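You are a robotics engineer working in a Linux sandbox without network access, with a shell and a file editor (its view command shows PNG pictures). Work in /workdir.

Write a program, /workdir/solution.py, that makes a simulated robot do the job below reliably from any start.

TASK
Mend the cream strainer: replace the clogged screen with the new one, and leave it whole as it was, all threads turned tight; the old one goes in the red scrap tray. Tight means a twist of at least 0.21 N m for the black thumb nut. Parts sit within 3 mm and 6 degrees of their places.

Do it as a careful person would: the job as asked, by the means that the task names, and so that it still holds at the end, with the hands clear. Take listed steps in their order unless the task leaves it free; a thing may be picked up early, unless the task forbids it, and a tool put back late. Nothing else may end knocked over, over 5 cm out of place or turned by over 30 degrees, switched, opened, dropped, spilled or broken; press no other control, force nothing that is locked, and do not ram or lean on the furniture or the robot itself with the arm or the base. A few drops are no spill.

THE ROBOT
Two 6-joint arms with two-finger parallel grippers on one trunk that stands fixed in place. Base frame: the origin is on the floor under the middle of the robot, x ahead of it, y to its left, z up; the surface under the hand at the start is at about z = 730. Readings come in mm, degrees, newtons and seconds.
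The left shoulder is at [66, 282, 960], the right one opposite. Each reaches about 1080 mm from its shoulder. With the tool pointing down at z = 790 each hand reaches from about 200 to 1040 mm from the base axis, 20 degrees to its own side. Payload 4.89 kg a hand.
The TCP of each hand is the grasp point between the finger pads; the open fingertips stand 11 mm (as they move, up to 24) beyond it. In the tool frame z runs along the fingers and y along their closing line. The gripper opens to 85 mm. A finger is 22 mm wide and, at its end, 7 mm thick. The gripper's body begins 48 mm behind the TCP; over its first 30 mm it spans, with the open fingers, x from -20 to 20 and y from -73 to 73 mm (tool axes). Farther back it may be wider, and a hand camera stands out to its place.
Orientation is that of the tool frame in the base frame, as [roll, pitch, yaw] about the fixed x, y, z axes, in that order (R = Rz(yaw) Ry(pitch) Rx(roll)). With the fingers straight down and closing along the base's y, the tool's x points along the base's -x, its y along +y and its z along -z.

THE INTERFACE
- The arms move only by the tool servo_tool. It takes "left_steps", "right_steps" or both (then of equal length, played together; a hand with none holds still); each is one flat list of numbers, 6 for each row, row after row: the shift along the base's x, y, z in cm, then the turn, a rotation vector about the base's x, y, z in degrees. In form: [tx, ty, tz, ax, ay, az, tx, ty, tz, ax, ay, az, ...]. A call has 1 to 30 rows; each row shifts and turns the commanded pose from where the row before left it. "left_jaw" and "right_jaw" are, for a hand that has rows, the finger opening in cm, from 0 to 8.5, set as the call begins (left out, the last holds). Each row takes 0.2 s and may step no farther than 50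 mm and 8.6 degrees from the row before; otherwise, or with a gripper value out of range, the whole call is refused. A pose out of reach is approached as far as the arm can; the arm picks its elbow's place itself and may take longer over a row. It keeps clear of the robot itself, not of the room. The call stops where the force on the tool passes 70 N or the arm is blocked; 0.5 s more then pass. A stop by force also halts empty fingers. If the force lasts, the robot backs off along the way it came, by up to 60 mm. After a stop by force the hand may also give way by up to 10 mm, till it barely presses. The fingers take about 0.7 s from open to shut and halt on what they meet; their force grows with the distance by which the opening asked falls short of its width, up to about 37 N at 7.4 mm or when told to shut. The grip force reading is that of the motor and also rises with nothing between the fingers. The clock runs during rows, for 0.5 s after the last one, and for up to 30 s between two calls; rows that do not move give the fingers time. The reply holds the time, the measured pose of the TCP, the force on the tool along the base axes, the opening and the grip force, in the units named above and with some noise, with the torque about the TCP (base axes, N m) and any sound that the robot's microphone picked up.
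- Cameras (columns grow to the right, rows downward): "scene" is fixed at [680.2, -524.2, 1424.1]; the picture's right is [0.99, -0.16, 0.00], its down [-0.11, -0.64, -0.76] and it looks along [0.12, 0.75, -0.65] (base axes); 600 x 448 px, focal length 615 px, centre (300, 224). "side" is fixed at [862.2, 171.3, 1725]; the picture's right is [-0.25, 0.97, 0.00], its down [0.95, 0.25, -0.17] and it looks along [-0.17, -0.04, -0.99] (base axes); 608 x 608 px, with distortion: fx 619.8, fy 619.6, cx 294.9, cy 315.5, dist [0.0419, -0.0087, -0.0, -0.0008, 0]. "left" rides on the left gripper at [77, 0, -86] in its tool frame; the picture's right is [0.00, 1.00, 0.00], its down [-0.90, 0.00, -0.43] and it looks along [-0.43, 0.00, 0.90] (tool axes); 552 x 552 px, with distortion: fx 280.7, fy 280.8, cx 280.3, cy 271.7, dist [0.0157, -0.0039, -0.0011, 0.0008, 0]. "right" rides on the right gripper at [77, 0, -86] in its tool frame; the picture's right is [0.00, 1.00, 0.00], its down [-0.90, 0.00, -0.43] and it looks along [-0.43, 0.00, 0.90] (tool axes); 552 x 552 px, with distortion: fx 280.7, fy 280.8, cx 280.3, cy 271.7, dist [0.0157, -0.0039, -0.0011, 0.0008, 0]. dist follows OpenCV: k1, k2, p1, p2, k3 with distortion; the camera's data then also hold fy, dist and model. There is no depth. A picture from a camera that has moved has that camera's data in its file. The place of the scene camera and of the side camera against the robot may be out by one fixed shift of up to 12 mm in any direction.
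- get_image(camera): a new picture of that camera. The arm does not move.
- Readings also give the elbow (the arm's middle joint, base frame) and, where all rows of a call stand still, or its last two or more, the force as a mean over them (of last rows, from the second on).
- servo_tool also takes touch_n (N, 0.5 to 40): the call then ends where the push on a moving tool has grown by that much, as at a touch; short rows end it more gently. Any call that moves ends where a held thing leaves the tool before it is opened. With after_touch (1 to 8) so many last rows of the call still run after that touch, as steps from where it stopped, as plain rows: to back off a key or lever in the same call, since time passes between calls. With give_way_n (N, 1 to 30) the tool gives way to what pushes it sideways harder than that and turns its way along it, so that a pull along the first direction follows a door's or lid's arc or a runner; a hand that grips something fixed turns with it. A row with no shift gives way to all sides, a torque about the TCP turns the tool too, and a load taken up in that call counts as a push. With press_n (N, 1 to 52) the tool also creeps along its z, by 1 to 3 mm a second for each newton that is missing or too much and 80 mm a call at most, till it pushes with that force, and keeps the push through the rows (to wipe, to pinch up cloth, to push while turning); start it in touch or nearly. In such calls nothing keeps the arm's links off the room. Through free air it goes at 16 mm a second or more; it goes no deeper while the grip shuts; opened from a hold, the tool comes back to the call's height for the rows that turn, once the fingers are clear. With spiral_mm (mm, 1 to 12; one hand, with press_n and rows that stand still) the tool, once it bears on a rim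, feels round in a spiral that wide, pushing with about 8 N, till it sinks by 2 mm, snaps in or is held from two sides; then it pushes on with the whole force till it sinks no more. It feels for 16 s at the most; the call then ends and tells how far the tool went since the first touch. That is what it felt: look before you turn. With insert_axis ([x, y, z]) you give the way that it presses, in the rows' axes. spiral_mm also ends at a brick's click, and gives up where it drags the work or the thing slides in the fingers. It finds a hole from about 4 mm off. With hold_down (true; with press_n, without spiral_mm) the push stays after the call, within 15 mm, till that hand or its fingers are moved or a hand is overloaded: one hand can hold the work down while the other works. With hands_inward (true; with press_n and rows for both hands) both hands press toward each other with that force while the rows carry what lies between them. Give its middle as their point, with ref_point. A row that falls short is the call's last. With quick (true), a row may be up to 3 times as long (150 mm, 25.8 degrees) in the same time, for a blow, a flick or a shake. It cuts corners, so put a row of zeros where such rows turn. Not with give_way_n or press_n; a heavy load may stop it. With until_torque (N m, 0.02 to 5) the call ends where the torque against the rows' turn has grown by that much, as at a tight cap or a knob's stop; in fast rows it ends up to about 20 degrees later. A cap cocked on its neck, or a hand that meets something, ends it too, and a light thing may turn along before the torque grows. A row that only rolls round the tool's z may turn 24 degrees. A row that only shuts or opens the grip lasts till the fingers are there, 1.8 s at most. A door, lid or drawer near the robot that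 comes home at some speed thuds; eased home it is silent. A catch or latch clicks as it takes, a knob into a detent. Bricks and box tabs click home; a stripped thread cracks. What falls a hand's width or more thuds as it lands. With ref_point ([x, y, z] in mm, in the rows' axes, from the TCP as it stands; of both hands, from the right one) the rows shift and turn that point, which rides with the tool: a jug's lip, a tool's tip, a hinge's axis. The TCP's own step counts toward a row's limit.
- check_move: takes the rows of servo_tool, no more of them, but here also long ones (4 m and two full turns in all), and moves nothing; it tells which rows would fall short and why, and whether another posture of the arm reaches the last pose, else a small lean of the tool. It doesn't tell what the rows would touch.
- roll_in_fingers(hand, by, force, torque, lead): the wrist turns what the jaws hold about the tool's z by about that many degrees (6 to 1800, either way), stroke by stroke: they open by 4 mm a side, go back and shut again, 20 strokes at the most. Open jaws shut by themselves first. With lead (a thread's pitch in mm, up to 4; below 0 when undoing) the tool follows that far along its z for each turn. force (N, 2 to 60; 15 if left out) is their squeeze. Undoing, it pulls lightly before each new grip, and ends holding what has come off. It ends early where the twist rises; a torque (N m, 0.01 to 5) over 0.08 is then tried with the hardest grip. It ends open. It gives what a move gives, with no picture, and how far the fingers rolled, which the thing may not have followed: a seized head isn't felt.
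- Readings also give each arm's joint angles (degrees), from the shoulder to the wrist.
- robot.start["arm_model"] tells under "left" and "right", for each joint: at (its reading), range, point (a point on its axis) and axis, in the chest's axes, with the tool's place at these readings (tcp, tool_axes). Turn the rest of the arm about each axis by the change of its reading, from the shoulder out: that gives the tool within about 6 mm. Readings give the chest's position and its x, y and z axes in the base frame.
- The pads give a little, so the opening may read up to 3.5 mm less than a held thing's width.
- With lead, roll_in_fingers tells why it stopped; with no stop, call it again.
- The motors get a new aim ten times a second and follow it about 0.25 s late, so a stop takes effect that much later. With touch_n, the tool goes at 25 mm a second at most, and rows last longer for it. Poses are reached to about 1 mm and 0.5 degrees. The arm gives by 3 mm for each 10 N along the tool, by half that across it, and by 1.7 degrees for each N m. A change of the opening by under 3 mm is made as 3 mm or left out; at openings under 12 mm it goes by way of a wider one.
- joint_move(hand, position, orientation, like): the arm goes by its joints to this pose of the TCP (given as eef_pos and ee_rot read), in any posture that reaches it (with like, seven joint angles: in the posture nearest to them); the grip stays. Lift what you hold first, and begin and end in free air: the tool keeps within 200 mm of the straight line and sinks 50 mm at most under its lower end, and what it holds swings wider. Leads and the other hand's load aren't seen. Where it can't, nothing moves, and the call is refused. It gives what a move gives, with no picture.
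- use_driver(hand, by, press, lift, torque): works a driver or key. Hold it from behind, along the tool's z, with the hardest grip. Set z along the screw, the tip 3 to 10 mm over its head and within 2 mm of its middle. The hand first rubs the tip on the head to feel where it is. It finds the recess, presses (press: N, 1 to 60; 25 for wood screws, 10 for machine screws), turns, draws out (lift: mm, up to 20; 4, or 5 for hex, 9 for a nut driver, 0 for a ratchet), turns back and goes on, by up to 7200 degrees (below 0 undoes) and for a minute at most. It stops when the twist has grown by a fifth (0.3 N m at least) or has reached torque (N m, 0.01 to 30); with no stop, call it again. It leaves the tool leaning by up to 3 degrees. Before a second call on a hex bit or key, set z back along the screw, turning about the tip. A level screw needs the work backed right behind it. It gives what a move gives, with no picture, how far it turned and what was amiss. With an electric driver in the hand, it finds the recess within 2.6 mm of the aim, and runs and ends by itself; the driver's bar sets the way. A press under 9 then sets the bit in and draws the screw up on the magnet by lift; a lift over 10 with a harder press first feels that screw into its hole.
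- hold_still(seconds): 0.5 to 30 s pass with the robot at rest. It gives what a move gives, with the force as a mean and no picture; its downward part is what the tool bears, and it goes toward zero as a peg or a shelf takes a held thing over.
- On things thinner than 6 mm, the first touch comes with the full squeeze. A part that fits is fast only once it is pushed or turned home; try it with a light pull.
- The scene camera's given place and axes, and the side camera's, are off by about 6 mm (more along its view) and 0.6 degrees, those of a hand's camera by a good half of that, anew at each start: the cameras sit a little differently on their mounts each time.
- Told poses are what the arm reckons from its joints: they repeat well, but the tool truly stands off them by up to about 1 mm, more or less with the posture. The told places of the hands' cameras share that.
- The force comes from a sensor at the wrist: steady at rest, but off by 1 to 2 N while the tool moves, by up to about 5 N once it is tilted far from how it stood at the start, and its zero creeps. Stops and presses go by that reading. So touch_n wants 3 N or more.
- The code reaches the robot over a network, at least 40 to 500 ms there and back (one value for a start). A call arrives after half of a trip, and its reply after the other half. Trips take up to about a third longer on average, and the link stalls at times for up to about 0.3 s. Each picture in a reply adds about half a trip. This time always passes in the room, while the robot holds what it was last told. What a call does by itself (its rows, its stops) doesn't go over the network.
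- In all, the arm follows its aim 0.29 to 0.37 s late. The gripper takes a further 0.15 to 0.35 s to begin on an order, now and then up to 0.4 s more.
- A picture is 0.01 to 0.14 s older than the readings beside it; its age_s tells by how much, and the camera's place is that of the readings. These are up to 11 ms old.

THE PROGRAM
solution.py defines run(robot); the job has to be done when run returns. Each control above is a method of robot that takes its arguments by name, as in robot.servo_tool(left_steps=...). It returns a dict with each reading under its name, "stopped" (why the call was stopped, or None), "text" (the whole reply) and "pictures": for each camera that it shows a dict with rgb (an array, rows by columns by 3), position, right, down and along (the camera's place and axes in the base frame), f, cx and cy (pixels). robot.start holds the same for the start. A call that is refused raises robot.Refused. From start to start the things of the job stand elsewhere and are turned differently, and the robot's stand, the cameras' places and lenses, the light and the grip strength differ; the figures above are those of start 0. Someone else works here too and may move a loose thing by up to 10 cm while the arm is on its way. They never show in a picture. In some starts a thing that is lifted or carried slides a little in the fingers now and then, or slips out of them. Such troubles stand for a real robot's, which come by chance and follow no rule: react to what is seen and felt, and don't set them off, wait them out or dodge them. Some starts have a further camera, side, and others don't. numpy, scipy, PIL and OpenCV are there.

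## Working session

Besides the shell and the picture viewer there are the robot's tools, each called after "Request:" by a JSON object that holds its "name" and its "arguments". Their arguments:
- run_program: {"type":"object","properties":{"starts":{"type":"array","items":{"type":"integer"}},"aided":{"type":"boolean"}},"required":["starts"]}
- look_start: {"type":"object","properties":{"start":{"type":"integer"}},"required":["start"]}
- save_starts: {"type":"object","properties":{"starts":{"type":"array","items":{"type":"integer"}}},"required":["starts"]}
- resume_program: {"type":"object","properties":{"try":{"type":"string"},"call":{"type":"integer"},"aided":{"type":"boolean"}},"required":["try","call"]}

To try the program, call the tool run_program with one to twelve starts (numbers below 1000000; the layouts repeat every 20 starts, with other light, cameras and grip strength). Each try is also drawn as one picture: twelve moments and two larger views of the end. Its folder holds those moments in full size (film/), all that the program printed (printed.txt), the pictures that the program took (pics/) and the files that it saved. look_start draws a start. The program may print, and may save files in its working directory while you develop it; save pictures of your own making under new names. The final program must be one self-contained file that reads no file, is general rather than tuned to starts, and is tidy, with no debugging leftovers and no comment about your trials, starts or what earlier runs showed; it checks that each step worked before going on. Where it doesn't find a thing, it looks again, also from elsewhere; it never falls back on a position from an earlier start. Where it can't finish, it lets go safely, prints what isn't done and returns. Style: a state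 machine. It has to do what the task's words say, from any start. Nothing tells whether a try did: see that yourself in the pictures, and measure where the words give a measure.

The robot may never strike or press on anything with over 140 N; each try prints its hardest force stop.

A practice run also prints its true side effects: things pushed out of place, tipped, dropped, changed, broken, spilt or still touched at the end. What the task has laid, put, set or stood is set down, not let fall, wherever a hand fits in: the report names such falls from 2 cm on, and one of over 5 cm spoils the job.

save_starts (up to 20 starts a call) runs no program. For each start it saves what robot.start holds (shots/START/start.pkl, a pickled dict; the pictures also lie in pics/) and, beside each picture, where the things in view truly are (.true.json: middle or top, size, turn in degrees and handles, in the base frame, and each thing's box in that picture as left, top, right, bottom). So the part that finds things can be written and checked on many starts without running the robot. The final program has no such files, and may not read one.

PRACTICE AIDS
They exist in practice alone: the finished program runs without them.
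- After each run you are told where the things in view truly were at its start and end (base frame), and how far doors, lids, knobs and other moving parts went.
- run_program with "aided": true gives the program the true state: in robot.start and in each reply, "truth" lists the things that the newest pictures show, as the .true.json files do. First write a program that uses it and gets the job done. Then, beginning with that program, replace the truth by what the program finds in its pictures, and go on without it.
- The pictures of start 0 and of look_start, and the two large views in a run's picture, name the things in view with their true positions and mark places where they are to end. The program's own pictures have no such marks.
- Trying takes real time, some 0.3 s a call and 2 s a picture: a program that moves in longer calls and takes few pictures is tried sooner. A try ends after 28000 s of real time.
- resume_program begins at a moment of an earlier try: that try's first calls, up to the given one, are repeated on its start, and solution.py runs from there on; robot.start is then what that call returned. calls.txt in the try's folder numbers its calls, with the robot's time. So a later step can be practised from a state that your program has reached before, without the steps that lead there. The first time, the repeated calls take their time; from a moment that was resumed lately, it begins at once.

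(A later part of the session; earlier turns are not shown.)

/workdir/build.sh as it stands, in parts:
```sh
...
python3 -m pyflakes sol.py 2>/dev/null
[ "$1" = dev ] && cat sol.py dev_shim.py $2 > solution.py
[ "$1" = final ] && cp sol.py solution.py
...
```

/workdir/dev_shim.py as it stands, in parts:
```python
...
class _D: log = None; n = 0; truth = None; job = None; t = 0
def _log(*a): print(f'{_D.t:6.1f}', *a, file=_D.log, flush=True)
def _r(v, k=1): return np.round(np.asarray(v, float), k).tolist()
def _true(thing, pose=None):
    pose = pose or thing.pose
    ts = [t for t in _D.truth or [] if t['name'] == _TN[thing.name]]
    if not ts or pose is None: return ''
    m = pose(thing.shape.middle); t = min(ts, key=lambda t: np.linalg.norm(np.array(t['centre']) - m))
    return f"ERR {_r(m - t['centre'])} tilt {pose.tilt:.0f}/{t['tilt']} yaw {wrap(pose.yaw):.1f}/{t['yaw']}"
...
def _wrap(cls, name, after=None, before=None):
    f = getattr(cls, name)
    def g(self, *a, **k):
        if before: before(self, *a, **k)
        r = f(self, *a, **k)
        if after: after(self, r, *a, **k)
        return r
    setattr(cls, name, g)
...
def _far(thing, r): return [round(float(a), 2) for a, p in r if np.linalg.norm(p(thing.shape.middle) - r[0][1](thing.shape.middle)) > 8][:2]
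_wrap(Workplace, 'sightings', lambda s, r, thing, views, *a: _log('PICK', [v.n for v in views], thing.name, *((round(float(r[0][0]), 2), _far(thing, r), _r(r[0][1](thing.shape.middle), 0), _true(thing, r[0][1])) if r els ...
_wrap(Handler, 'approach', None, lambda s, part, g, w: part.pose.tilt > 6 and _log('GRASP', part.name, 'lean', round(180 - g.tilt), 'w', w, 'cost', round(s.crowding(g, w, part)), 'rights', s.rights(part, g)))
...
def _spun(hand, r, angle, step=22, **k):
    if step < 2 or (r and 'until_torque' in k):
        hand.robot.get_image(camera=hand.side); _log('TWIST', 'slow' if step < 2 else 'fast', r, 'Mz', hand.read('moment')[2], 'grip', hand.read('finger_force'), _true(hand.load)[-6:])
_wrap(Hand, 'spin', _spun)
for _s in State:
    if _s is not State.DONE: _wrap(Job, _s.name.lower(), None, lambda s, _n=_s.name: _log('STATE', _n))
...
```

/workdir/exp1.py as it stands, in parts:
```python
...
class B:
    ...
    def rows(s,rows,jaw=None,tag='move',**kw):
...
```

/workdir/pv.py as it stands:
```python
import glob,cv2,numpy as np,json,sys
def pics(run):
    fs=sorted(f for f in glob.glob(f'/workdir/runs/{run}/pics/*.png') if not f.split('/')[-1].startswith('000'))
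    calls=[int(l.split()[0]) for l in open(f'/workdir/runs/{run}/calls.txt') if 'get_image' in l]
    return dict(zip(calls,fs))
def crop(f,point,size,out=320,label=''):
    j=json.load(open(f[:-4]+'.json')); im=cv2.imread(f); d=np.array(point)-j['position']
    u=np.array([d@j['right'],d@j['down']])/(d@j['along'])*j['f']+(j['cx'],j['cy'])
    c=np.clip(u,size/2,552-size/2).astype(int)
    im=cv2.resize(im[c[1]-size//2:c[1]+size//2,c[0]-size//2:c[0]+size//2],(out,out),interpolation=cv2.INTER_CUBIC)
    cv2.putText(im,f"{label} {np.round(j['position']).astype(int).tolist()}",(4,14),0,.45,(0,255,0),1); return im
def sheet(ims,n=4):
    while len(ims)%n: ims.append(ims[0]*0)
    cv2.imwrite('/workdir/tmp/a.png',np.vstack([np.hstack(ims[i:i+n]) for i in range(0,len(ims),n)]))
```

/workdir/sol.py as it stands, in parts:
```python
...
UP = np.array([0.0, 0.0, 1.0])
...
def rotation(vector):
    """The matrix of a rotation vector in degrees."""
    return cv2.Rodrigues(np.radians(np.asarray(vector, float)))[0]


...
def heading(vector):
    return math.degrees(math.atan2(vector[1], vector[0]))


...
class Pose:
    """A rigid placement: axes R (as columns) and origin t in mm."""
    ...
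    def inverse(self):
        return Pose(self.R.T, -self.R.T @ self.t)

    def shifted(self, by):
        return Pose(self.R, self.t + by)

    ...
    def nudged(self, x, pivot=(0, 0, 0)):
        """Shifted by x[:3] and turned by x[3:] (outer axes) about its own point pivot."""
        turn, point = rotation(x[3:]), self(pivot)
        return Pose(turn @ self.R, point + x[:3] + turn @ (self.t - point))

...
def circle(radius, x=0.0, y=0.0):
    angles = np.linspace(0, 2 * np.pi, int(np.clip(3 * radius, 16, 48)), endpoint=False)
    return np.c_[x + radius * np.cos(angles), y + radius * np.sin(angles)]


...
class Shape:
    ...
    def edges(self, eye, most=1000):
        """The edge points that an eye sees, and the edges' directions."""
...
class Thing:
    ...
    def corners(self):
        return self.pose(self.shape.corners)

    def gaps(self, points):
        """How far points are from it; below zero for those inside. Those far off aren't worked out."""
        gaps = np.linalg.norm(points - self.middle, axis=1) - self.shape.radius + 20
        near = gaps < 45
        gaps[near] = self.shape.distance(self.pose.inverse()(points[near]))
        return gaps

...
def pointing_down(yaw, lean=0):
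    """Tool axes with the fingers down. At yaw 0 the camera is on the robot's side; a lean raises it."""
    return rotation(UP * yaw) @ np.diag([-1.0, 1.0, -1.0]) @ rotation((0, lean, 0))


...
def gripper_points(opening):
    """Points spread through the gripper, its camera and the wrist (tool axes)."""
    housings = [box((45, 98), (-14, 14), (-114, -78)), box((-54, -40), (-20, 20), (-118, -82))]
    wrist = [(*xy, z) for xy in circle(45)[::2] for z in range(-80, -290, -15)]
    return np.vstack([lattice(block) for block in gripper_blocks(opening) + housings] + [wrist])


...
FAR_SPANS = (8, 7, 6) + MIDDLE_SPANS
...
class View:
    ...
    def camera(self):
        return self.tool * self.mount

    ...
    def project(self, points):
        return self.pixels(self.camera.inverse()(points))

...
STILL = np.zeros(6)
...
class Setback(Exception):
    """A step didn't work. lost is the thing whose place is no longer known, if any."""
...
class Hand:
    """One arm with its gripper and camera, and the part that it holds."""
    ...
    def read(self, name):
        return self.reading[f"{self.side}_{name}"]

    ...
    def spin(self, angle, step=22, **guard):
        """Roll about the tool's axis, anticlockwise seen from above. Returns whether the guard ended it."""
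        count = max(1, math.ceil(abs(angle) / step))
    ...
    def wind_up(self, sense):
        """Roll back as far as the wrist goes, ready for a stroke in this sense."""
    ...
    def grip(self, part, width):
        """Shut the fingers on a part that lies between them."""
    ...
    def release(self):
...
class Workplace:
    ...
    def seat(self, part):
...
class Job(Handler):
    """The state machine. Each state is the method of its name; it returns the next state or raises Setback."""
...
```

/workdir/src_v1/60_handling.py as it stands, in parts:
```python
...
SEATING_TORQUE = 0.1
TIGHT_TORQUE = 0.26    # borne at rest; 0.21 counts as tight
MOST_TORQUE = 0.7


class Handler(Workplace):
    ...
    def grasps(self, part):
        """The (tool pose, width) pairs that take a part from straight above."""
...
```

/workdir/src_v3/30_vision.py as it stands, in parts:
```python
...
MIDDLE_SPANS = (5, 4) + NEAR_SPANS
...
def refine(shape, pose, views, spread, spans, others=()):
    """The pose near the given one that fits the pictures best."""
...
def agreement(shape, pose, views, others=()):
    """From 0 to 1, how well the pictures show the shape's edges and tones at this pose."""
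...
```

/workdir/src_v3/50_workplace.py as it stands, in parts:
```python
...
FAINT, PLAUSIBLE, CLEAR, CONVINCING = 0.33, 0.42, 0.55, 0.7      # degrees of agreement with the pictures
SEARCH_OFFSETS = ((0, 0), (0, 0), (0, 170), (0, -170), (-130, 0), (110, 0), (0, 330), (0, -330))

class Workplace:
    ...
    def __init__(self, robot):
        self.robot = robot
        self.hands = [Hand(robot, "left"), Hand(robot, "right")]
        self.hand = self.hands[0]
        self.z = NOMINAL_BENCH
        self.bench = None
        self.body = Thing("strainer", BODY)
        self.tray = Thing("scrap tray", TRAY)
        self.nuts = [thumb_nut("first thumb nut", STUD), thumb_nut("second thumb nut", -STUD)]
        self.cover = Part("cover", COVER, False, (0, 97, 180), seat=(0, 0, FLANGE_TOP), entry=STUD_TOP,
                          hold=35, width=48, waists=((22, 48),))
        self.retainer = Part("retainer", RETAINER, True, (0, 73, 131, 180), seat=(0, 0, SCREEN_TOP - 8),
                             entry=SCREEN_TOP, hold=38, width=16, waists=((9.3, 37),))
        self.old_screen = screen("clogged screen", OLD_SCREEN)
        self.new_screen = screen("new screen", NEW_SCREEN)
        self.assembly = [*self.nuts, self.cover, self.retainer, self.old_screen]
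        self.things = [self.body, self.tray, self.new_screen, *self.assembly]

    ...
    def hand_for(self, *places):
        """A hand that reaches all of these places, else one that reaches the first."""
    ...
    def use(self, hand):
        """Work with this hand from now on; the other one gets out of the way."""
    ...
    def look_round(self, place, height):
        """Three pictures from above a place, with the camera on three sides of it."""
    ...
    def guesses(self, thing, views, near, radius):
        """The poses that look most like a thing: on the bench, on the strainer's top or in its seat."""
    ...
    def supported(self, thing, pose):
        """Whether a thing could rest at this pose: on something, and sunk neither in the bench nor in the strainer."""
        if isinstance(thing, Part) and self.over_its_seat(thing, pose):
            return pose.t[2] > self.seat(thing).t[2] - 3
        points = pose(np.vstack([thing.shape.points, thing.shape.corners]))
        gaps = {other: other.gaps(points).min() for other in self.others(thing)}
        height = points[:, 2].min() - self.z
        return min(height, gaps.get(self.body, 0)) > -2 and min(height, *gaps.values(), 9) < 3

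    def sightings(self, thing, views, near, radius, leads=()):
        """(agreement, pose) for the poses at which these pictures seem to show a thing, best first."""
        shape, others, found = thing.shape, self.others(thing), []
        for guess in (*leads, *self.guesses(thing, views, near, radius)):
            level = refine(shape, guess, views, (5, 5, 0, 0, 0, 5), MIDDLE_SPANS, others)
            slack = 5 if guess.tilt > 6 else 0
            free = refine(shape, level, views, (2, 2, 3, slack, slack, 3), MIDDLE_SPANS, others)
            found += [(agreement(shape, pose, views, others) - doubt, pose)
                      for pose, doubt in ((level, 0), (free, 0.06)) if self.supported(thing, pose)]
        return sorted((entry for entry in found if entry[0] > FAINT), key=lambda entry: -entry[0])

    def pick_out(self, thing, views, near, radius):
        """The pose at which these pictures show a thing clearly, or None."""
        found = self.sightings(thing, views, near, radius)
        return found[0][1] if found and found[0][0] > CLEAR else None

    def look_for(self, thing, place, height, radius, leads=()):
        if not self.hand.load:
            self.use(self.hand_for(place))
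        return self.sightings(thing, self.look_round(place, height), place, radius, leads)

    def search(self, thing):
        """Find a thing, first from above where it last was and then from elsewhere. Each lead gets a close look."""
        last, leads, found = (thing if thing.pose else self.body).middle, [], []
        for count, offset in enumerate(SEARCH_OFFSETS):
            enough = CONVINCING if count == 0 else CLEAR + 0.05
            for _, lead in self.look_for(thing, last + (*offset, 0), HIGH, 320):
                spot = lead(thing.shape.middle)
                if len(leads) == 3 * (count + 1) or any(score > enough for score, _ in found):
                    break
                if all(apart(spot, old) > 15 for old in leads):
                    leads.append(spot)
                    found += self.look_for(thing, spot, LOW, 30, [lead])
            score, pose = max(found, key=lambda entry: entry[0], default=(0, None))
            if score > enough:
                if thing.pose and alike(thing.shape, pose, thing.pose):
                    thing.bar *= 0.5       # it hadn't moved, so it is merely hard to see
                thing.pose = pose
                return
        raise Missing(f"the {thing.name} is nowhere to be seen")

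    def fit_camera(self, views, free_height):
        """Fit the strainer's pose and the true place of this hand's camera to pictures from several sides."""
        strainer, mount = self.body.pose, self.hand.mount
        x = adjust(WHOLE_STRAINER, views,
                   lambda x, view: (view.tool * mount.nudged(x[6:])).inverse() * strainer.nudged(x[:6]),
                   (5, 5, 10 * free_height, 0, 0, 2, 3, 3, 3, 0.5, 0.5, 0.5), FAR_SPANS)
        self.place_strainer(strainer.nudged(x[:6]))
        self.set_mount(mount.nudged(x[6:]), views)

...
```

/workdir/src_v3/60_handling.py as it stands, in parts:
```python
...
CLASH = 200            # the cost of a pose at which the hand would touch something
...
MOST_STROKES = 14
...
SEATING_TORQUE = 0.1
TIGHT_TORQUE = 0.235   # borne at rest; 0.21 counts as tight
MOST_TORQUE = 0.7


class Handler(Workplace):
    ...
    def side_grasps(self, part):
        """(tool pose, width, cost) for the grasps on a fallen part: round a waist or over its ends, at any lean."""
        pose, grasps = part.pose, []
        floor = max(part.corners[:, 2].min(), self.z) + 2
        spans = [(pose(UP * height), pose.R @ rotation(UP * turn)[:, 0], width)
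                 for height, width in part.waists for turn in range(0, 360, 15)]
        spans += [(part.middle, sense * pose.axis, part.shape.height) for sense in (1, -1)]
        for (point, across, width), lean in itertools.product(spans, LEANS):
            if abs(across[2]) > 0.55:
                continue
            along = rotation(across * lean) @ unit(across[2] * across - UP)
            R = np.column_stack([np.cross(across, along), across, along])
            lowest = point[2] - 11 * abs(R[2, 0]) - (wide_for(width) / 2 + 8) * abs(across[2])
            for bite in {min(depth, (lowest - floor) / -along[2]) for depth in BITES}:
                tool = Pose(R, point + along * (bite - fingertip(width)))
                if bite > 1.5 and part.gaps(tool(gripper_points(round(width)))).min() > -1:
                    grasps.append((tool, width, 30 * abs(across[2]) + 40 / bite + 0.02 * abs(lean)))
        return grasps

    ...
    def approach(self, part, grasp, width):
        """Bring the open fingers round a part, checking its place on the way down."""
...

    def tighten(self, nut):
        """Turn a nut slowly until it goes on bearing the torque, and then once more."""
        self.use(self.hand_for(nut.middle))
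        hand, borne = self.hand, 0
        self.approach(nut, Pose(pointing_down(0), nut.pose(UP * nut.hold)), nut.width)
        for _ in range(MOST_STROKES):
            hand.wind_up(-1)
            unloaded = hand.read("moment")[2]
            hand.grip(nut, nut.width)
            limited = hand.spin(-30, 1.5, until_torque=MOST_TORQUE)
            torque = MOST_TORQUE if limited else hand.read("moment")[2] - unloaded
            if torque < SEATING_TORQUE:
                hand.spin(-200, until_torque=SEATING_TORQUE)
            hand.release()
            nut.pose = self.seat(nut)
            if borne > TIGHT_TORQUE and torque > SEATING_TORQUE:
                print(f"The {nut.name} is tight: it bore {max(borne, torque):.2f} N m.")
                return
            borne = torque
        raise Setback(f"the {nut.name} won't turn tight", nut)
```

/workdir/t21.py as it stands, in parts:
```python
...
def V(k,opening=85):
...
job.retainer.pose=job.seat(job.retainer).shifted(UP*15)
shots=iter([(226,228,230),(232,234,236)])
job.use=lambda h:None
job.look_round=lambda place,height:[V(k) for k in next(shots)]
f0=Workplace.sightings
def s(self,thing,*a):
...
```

```bash
cd /workdir && python3 - <<'E'
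p='src/30_vision.py'; s=open(p).read()
s=s.rstrip('\n')+'''


def leanings(shape, pose):
    """A pose tipped a little and a good deal, to all sides."""
    tips = [rotation(UP * side) @ (tilt, 0, 0) for tilt in (15, 30) for side in range(0, 360, 45)]
    return [pose.nudged(np.r_[0, 0, 0, tip], shape.middle) for tip in tips]
'''
open(p,'w').write(s)
p='src/50_workplace.py'; s=open(p).read()
old=s[s.index("        height = points[:, 2].min() - self.z\n"):s.index("    def fit_camera(")]
new='''        height = points[:, 2].min() - self.z
        leans = all(abs(pose.tilt - tilt) > 12 for tilt in thing.rests)
        borne = min(gaps.values(), default=9) < 3 or height < 3 and not leans
        return borne and min(height, gaps.get(self.body, 0)) > -2

    def fits(self, thing, views, guesses):
        """(agreement, pose) for the poses near these guesses at which the pictures may show a thing, best first."""
        shape, others, found = thing.shape, self.others(thing), []
        for guess in guesses:
            level = refine(shape, guess, views, (5, 5, 0, 0, 0, 5), MIDDLE_SPANS, others)
            slack = 5 if guess.tilt > 6 else 0
            free = refine(shape, level, views, (2, 2, 3, slack, slack, 3), MIDDLE_SPANS, others)
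            found += [(agreement(shape, pose, views, others) - doubt, pose)
                      for pose, doubt in ((level, 0), (free, 0.06)) if self.supported(thing, pose)]
        return sorted((entry for entry in found if entry[0] > FAINT), key=lambda entry: -entry[0])

    def pick_out(self, thing, views, near, radius):
        """The pose at which these pictures show a thing clearly, or None."""
        found = self.fits(thing, views, self.guesses(thing, views, near, radius))
        return found[0][1] if found and found[0][0] > CLEAR else None

    def look_for(self, thing, place, height, radius, leads=()):
        """The fits to pictures from above a place. A lead that fits badly may be leaning on something."""
        if not self.hand.load:
            self.use(self.hand_for(place))
        views = self.look_round(place, height)
        found = self.fits(thing, views, [*leads, *self.guesses(thing, views, place, radius)])
        if leads and found and found[0][0] < CONVINCING:
            found += self.fits(thing, views, leanings(thing.shape, found[0][1]))
        return found

'''+s[s.index("    def search(self, thing):"):s.index("    def fit_camera(")]
s=s.replace(old,new)
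open(p,'w').write(s)
s=open('t21.py').read().replace('Workplace.sightings','Workplace.fits'); open('t21.py','w').write(s)
s=open('dev_shim.py').read().replace("_wrap(Workplace, 'sightings'","_wrap(Workplace, 'fits'"); open('dev_shim.py','w').write(s)
E
./build.sh; python3 t21.py
```

```text
2 s [(0.68, [700.0, 55.0, 825.0], 0, 0), (0.64, [701.0, 54.0, 829.0], 49, 160), (0.64, [699.0, 55.0, 827.0], 0, 0), (0.63, [699.0, 55.0, 828.0], 0, 0)]
2 s [(0.55, [700.0, 55.0, 825.0], 0, 0), (0.54, [700.0, 55.0, 825.0], 0, 0), (0.49, [700.0, 55.0, 827.0], 0, 0), (0.48, [700.0, 55.0, 827.0], 0, 0)]
2 s [(0.62, [702.0, 55.0, 825.0], 30, -177), (0.6, [701.0, 54.0, 826.0], 27, 165), (0.59, [702.0, 56.0, 826.0], 30, -169), (0.59, [702.0, 56.0, 826.0], 32, -175)]
not found in the first close look
```

```bash
cd /workdir && python3 - <<'E'
s=open('t21.py').read(); exec(s[:s.index('shots=iter')])
vs=[V(k) for k in (232,234,236)]; th=job.retainer; sh=th.shape; others=job.others(th); res=[]
for rise in (0,3,6,9):
    for g in leanings(sh,job.seat(th).shifted(UP*rise)):
        p=refine(sh,g,vs,(3,3,3,6,6,3),FAR_SPANS,others); res.append((agreement(sh,p,vs,others),rise,p))
res.sort(key=lambda e:-e[0])
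for s_,rise,p in res[:12]: print(round(s_,2),rise,p(sh.middle).round(1),round(p.tilt),round(heading(p.axis)),job.supported(th,p))
ims=[]
for v,k in zip(vs,(232,234,236)):
    p=res[0][2]; im=cv2.resize((np.clip(v.shade**2*110,0,255)).astype('uint8'),None,fx=4,fy=4,interpolation=cv2.INTER_CUBIC)
    for u in (v.project(p(sh.edges(p.inverse()(v.camera.t))[0]))+.5)*4-.5: cv2.circle(im,(int(u[0]),int(u[1])),1,(0,255,0),-1)
    c=(v.project(p(sh.middle))*4).astype(int); ims.append(im[c[1]-200:c[1]+200,c[0]-200:c[0]+200])
sheet(ims,3)
E
```

```text
0.79 9 [700.4  55.1 829.2] 41 175 True
0.76 6 [700.6  55.1 829.1] 34 178 True
0.75 9 [700.4  55.1 829.2] 41 173 True
0.75 9 [700.6  55.1 829.1] 34 178 True
0.75 9 [700.6  55.  829.1] 34 178 True
0.75 3 [700.7  55.  829. ] 34 178 True
0.75 6 [700.6  55.  829.1] 34 178 True
0.75 6 [700.6  55.  829.1] 34 178 True
0.75 0 [700.6  55.1 829. ] 34 177 True
0.75 0 [700.6  55.  829. ] 33 178 True
0.75 6 [700.6  55.1 829. ] 34 177 True
0.74 6 [700.6  55.  829. ] 34 177 True
```

View /workdir/tmp/a.png

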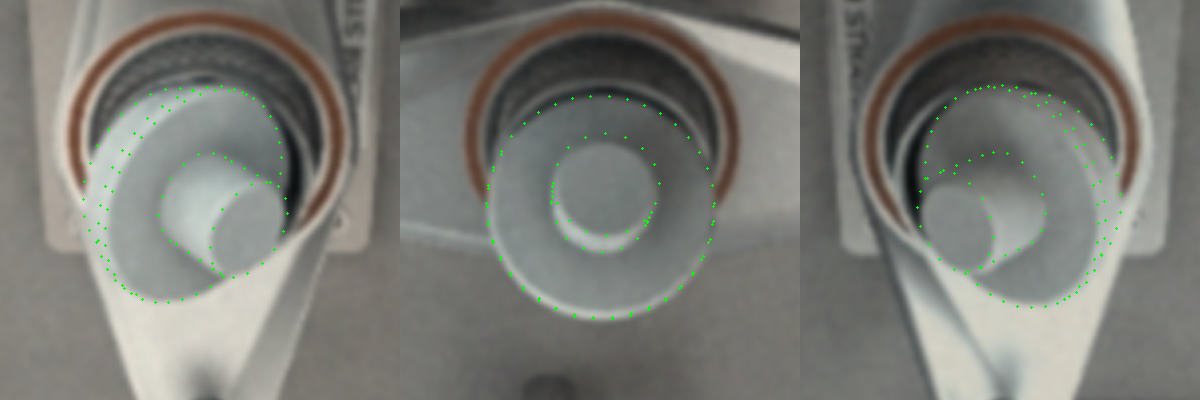

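```bash
cd /workdir && python3 - <<'E'
p='src/30_vision.py'; s=open(p).read()
s=s[:s.index("def leanings(")]+'''def leanings(shape, pose, views, others):
    """The poses that fit the pictures best when the given one is tipped, a little or a good deal, to each side."""
    tips = [rotation(UP * side) @ (tilt, 0, 0) for tilt in (15, 35) for side in range(0, 360, 45)]
    starts = [pose.nudged(np.r_[UP * 4, tip], shape.middle) for tip in tips]
    return [refine(shape, start, views, (3, 3, 3, 6, 6, 3), FAR_SPANS, others) for start in starts]
'''
open(p,'w').write(s)
p='src/50_workplace.py'; s=open(p).read()
old=s[s.index("    def fits(self"):s.index("    def search(self, thing):")]
new='''    def sightings(self, thing, views, near, radius, leads=()):
        """(agreement, pose) for the poses at which these pictures seem to show a thing, best first.

        If a lead fits badly in every way that the thing can rest, it is tried as leaning on something.
        """
        shape, others, found = thing.shape, self.others(thing), []

        def weigh(pose, doubt):
            score = agreement(shape, pose, views, others) - doubt if self.supported(thing, pose) else 0
            if score > FAINT:
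                found.append((score, pose))
                found.sort(key=lambda entry: -entry[0])

        for guess in (*leads, *self.guesses(thing, views, near, radius)):
            level = refine(shape, guess, views, (5, 5, 0, 0, 0, 5), MIDDLE_SPANS, others)
            slack = 5 if guess.tilt > 6 else 0
            weigh(level, 0)
            weigh(refine(shape, level, views, (2, 2, 3, slack, slack, 3), MIDDLE_SPANS, others), DOUBT)
        if leads and not any(score > CONVINCING for score, _ in found):
            for pose in leanings(shape, found[0][1] if found else leads[0], views, others):
                weigh(pose, DOUBT)
        return found

    def pick_out(self, thing, views, near, radius):
        """The pose at which these pictures show a thing clearly, or None."""
        found = self.sightings(thing, views, near, radius)
        return found[0][1] if found and found[0][0] > CLEAR else None

    def look_for(self, thing, place, height, radius, leads=()):
        if not self.hand.load:
            self.use(self.hand_for(place))
        return self.sightings(thing, self.look_round(place, height), place, radius, leads)

'''
s=s.replace(old,new).replace('''SEARCH_OFFSETS =''','''DOUBT = 0.06           # taken off the agreement of a fit that is free to rise and tilt
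SEARCH_OFFSETS =''',1)
open(p,'w').write(s)

p='src/60_handling.py'; s=open(p).read()
s=s[:s.index("    def tighten(self, nut):")]+'''    def strain(self, nut):
        """Grip a nut and turn on in short steps. Returns the most torque that it bore at rest."""
        hand, borne = self.hand, 0
        hand.wind_up(-1)
        unloaded = hand.read("moment")[2]
        hand.grip(nut, nut.width)
        for _ in range(6):
            hand.spin(-5, 1.5)
            borne = max(borne, hand.read("moment")[2] - unloaded)
            if borne > AMPLE_TORQUE:
                break
        if borne < SEATING_TORQUE:
            hand.spin(-200, until_torque=SEATING_TORQUE)
        hand.release()
        nut.pose = self.seat(nut)
        return borne

    def tighten(self, nut):
        """Turn a nut until it has borne the torque in two grips running."""
        self.use(self.hand_for(nut.middle))
        self.approach(nut, Pose(pointing_down(0), nut.pose(UP * nut.hold)), nut.width)
        borne = 0
        for _ in range(MOST_STROKES):
            before, borne = borne, self.strain(nut)
            if min(before, borne) > TIGHT_TORQUE:
                print(f"The {nut.name} is tight: it bears {borne:.2f} N m.")
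                return
        raise Setback(f"the {nut.name} won't turn tight", nut)
'''
s=s.replace("TIGHT_TORQUE = 0.235   # borne at rest; 0.21 counts as tight\nMOST_TORQUE = 0.7\n","TIGHT_TORQUE = 0.26    # borne at rest; 0.21 counts as tight\nAMPLE_TORQUE = 0.45\n")
open(p,'w').write(s)
s=open('t21.py').read().replace('Workplace.fits','Workplace.sightings').replace("shots=iter([(226,228,230),(232,234,236)])","shots=iter([(226,228,230),(232,234,236),(238,240,242),(244,246,248),(250,252,254)])"); open('t21.py','w').write(s)
s=open('dev_shim.py').read().replace("_wrap(Workplace, 'fits'","_wrap(Workplace, 'sightings'")
s=s.replace("if step < 2 or (r and 'until_torque' in k):","if r and 'until_torque' in k:").replace("_wrap(Hand, 'spin', _spun)","_wrap(Hand, 'spin', _spun)\n_wrap(Handler, 'strain', lambda s, r, nut: (s.robot.get_image(camera=s.hand.side), _log('TWIST borne', round(r, 2), _true(nut)[-6:])))")
open('dev_shim.py','w').write(s)
E
grep -n MOST_TORQUE src/*.py; ./build.sh; python3 t21.py
```

```text
24 s [(0.68, [700.0, 55.0, 825.0], 0, 0), (0.64, [701.0, 54.0, 829.0], 49, 160), (0.64, [699.0, 55.0, 827.0], 0, 0), (0.63, [699.0, 55.0, 828.0], 0, 0)]
11 s [(0.72, [700.0, 55.0, 829.0], 42, 175), (0.7, [701.0, 55.0, 829.0], 34, 178), (0.7, [701.0, 55.0, 829.0], 34, 178), (0.69, [701.0, 55.0, 829.0], 34, 178)]
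found [700.4  55.1 829.2] 42
grasp [701.7  56.1 843.6] lean 4 w 37 crowd 17 rights True lowest 818.9 of 116
```

```bash
cd /workdir && python3 - <<'E'
p='src/60_handling.py'; s=open(p).read()
old='''                if bite > 1.5 and part.gaps(tool(gripper_points(round(width)))).min() > -1:
                    grasps.append((tool, width, 30 * abs(across[2]) + 40 / bite + 0.02 * abs(lean)))
'''
new='''                shut = tool(gripper_points(round(width)))
                if bite > 1.5 and part.gaps(shut).min() > -1:
                    pinched = sum(other.gaps(shut).min() < 1 for other in neighbours)
                    grasps.append((tool, width, CLASH * pinched + 30 * abs(across[2]) + 40 / bite + 0.02 * abs(lean)))
'''
assert old in s; s=s.replace(old,new)
s=s.replace('''        floor = max(part.corners[:, 2].min(), self.z) + 2
''','''        floor = max(part.corners[:, 2].min(), self.z) + 2
        neighbours = [other for other in self.others(part) if other.gaps(part.corners).min() < 10]
''')
open(p,'w').write(s)
p='src/50_workplace.py'; s=open(p).read()
s=s.replace("waists=((9.3, 37),))","waists=((9.3, 37), (17, 16)))"); open(p,'w').write(s)
E
./build.sh; python3 t21.py | tail -1
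cat > chaos.py <<'E'

# ---- practice only: let parts fall at random moments of their carries
import random as _rnd
class _C: fuse = None; seen = set(); rng = _rnd.Random(); P = 0.4
def _taken(job, r, part, *a, **k):
    key = (job.step.name, part.name)
    if key not in _C.seen:
        _C.seen.add(key)
        if _C.rng.random() < _C.P: _C.fuse = _C.rng.randint(2, 26)
_wrap(Handler, 'take', _taken)
_play = Hand.play
def _play2(self, rows, jaw=None, **guard):
    if not self.load: _C.fuse = None
    if _C.fuse is None or 'until_torque' in guard: return _play(self, rows, jaw, **guard)
    n = _C.fuse
    if len(rows) <= n:
        _C.fuse -= len(rows); return _play(self, rows, jaw, **guard)
    _C.fuse = None; part = self.load
    if n and _play(self, rows[:n], jaw, **guard): return True
    self.load = None; at = part.pose.t
    _play(self, ([] if guard else list(rows[n:n + 3])) + [STILL] * 6, self.held_width + 8)
    part.pose = self.pose * self.in_hand
    _log('DROPPED', part.name, 'from', _r(at - _D.job.body.pose.t, 0))
    raise Setback(f'dropped {part.name}', part)
Hand.play = _play2
def _note(self, setback, _f=Job.note):
    import io, contextlib
    with contextlib.redirect_stdout(io.StringIO()): return _f(self, setback)
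Job.note = _note
E
cat ev.sh sm.sh; ./build.sh dev chaos.py
```

```text
grasp [696.6  57.  855.2] lean 4 w 16 crowd 8 rights True lowest 830.6 of 226
#!/bin/bash
grep -v "^ *[0-9.]* *[0-9]* [lr] " $1/log.txt | grep -v "STATE RECOVER" | python3 -c "
import sys,re
for l in sys.stdin:
    m=re.search(r'CONFIRM.*?\[(.*?)\] ERR \[(.*?)\]',l)
    if m and max(map(float,(m[1] or '1').split(',')))>0.6 and max(abs(float(x)) for x in m[2].split(','))<1.6: continue
    print(l.rstrip()[:165])"
#!/bin/bash
# short summary of dev logs
for d in "$@"; do echo "== $d"; python3 - $d/log.txt <<'P'
import sys,re
L=open(sys.argv[1]).read().split('\n'); lo={}
for l in L:
    m=re.search(r'(CONFIRM|SIGHT) (\d+) (.*?) \[(.*?)\].*?(?:ERR \[(.*?)\]|$)',l)
    if m and m[4]:
        s=max(map(float,m[4].split(','))); k=m[3].split()[-1] if 'screen' not in m[3] else m[3].split()[0]; lo[k]=min(lo.get(k,1),s)
        e=list(map(float,m[5].split(','))) if m[5] else [0,0,0]
        if (max(abs(e[0]),abs(e[1]))>1.3 or abs(e[2])>2) and 'tray' not in l: print(l[:170])
    elif re.search('SETBACK|PICK|RECOVER|GIVE|TWIST|sound|CALIB',l): print(l[:170])
print('lowest',lo,'HOME',[l.split()[-1] for l in L if 'HOME' in l],'inserts',sum('SIGHT' in l for l in L)-5)
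P
done
```

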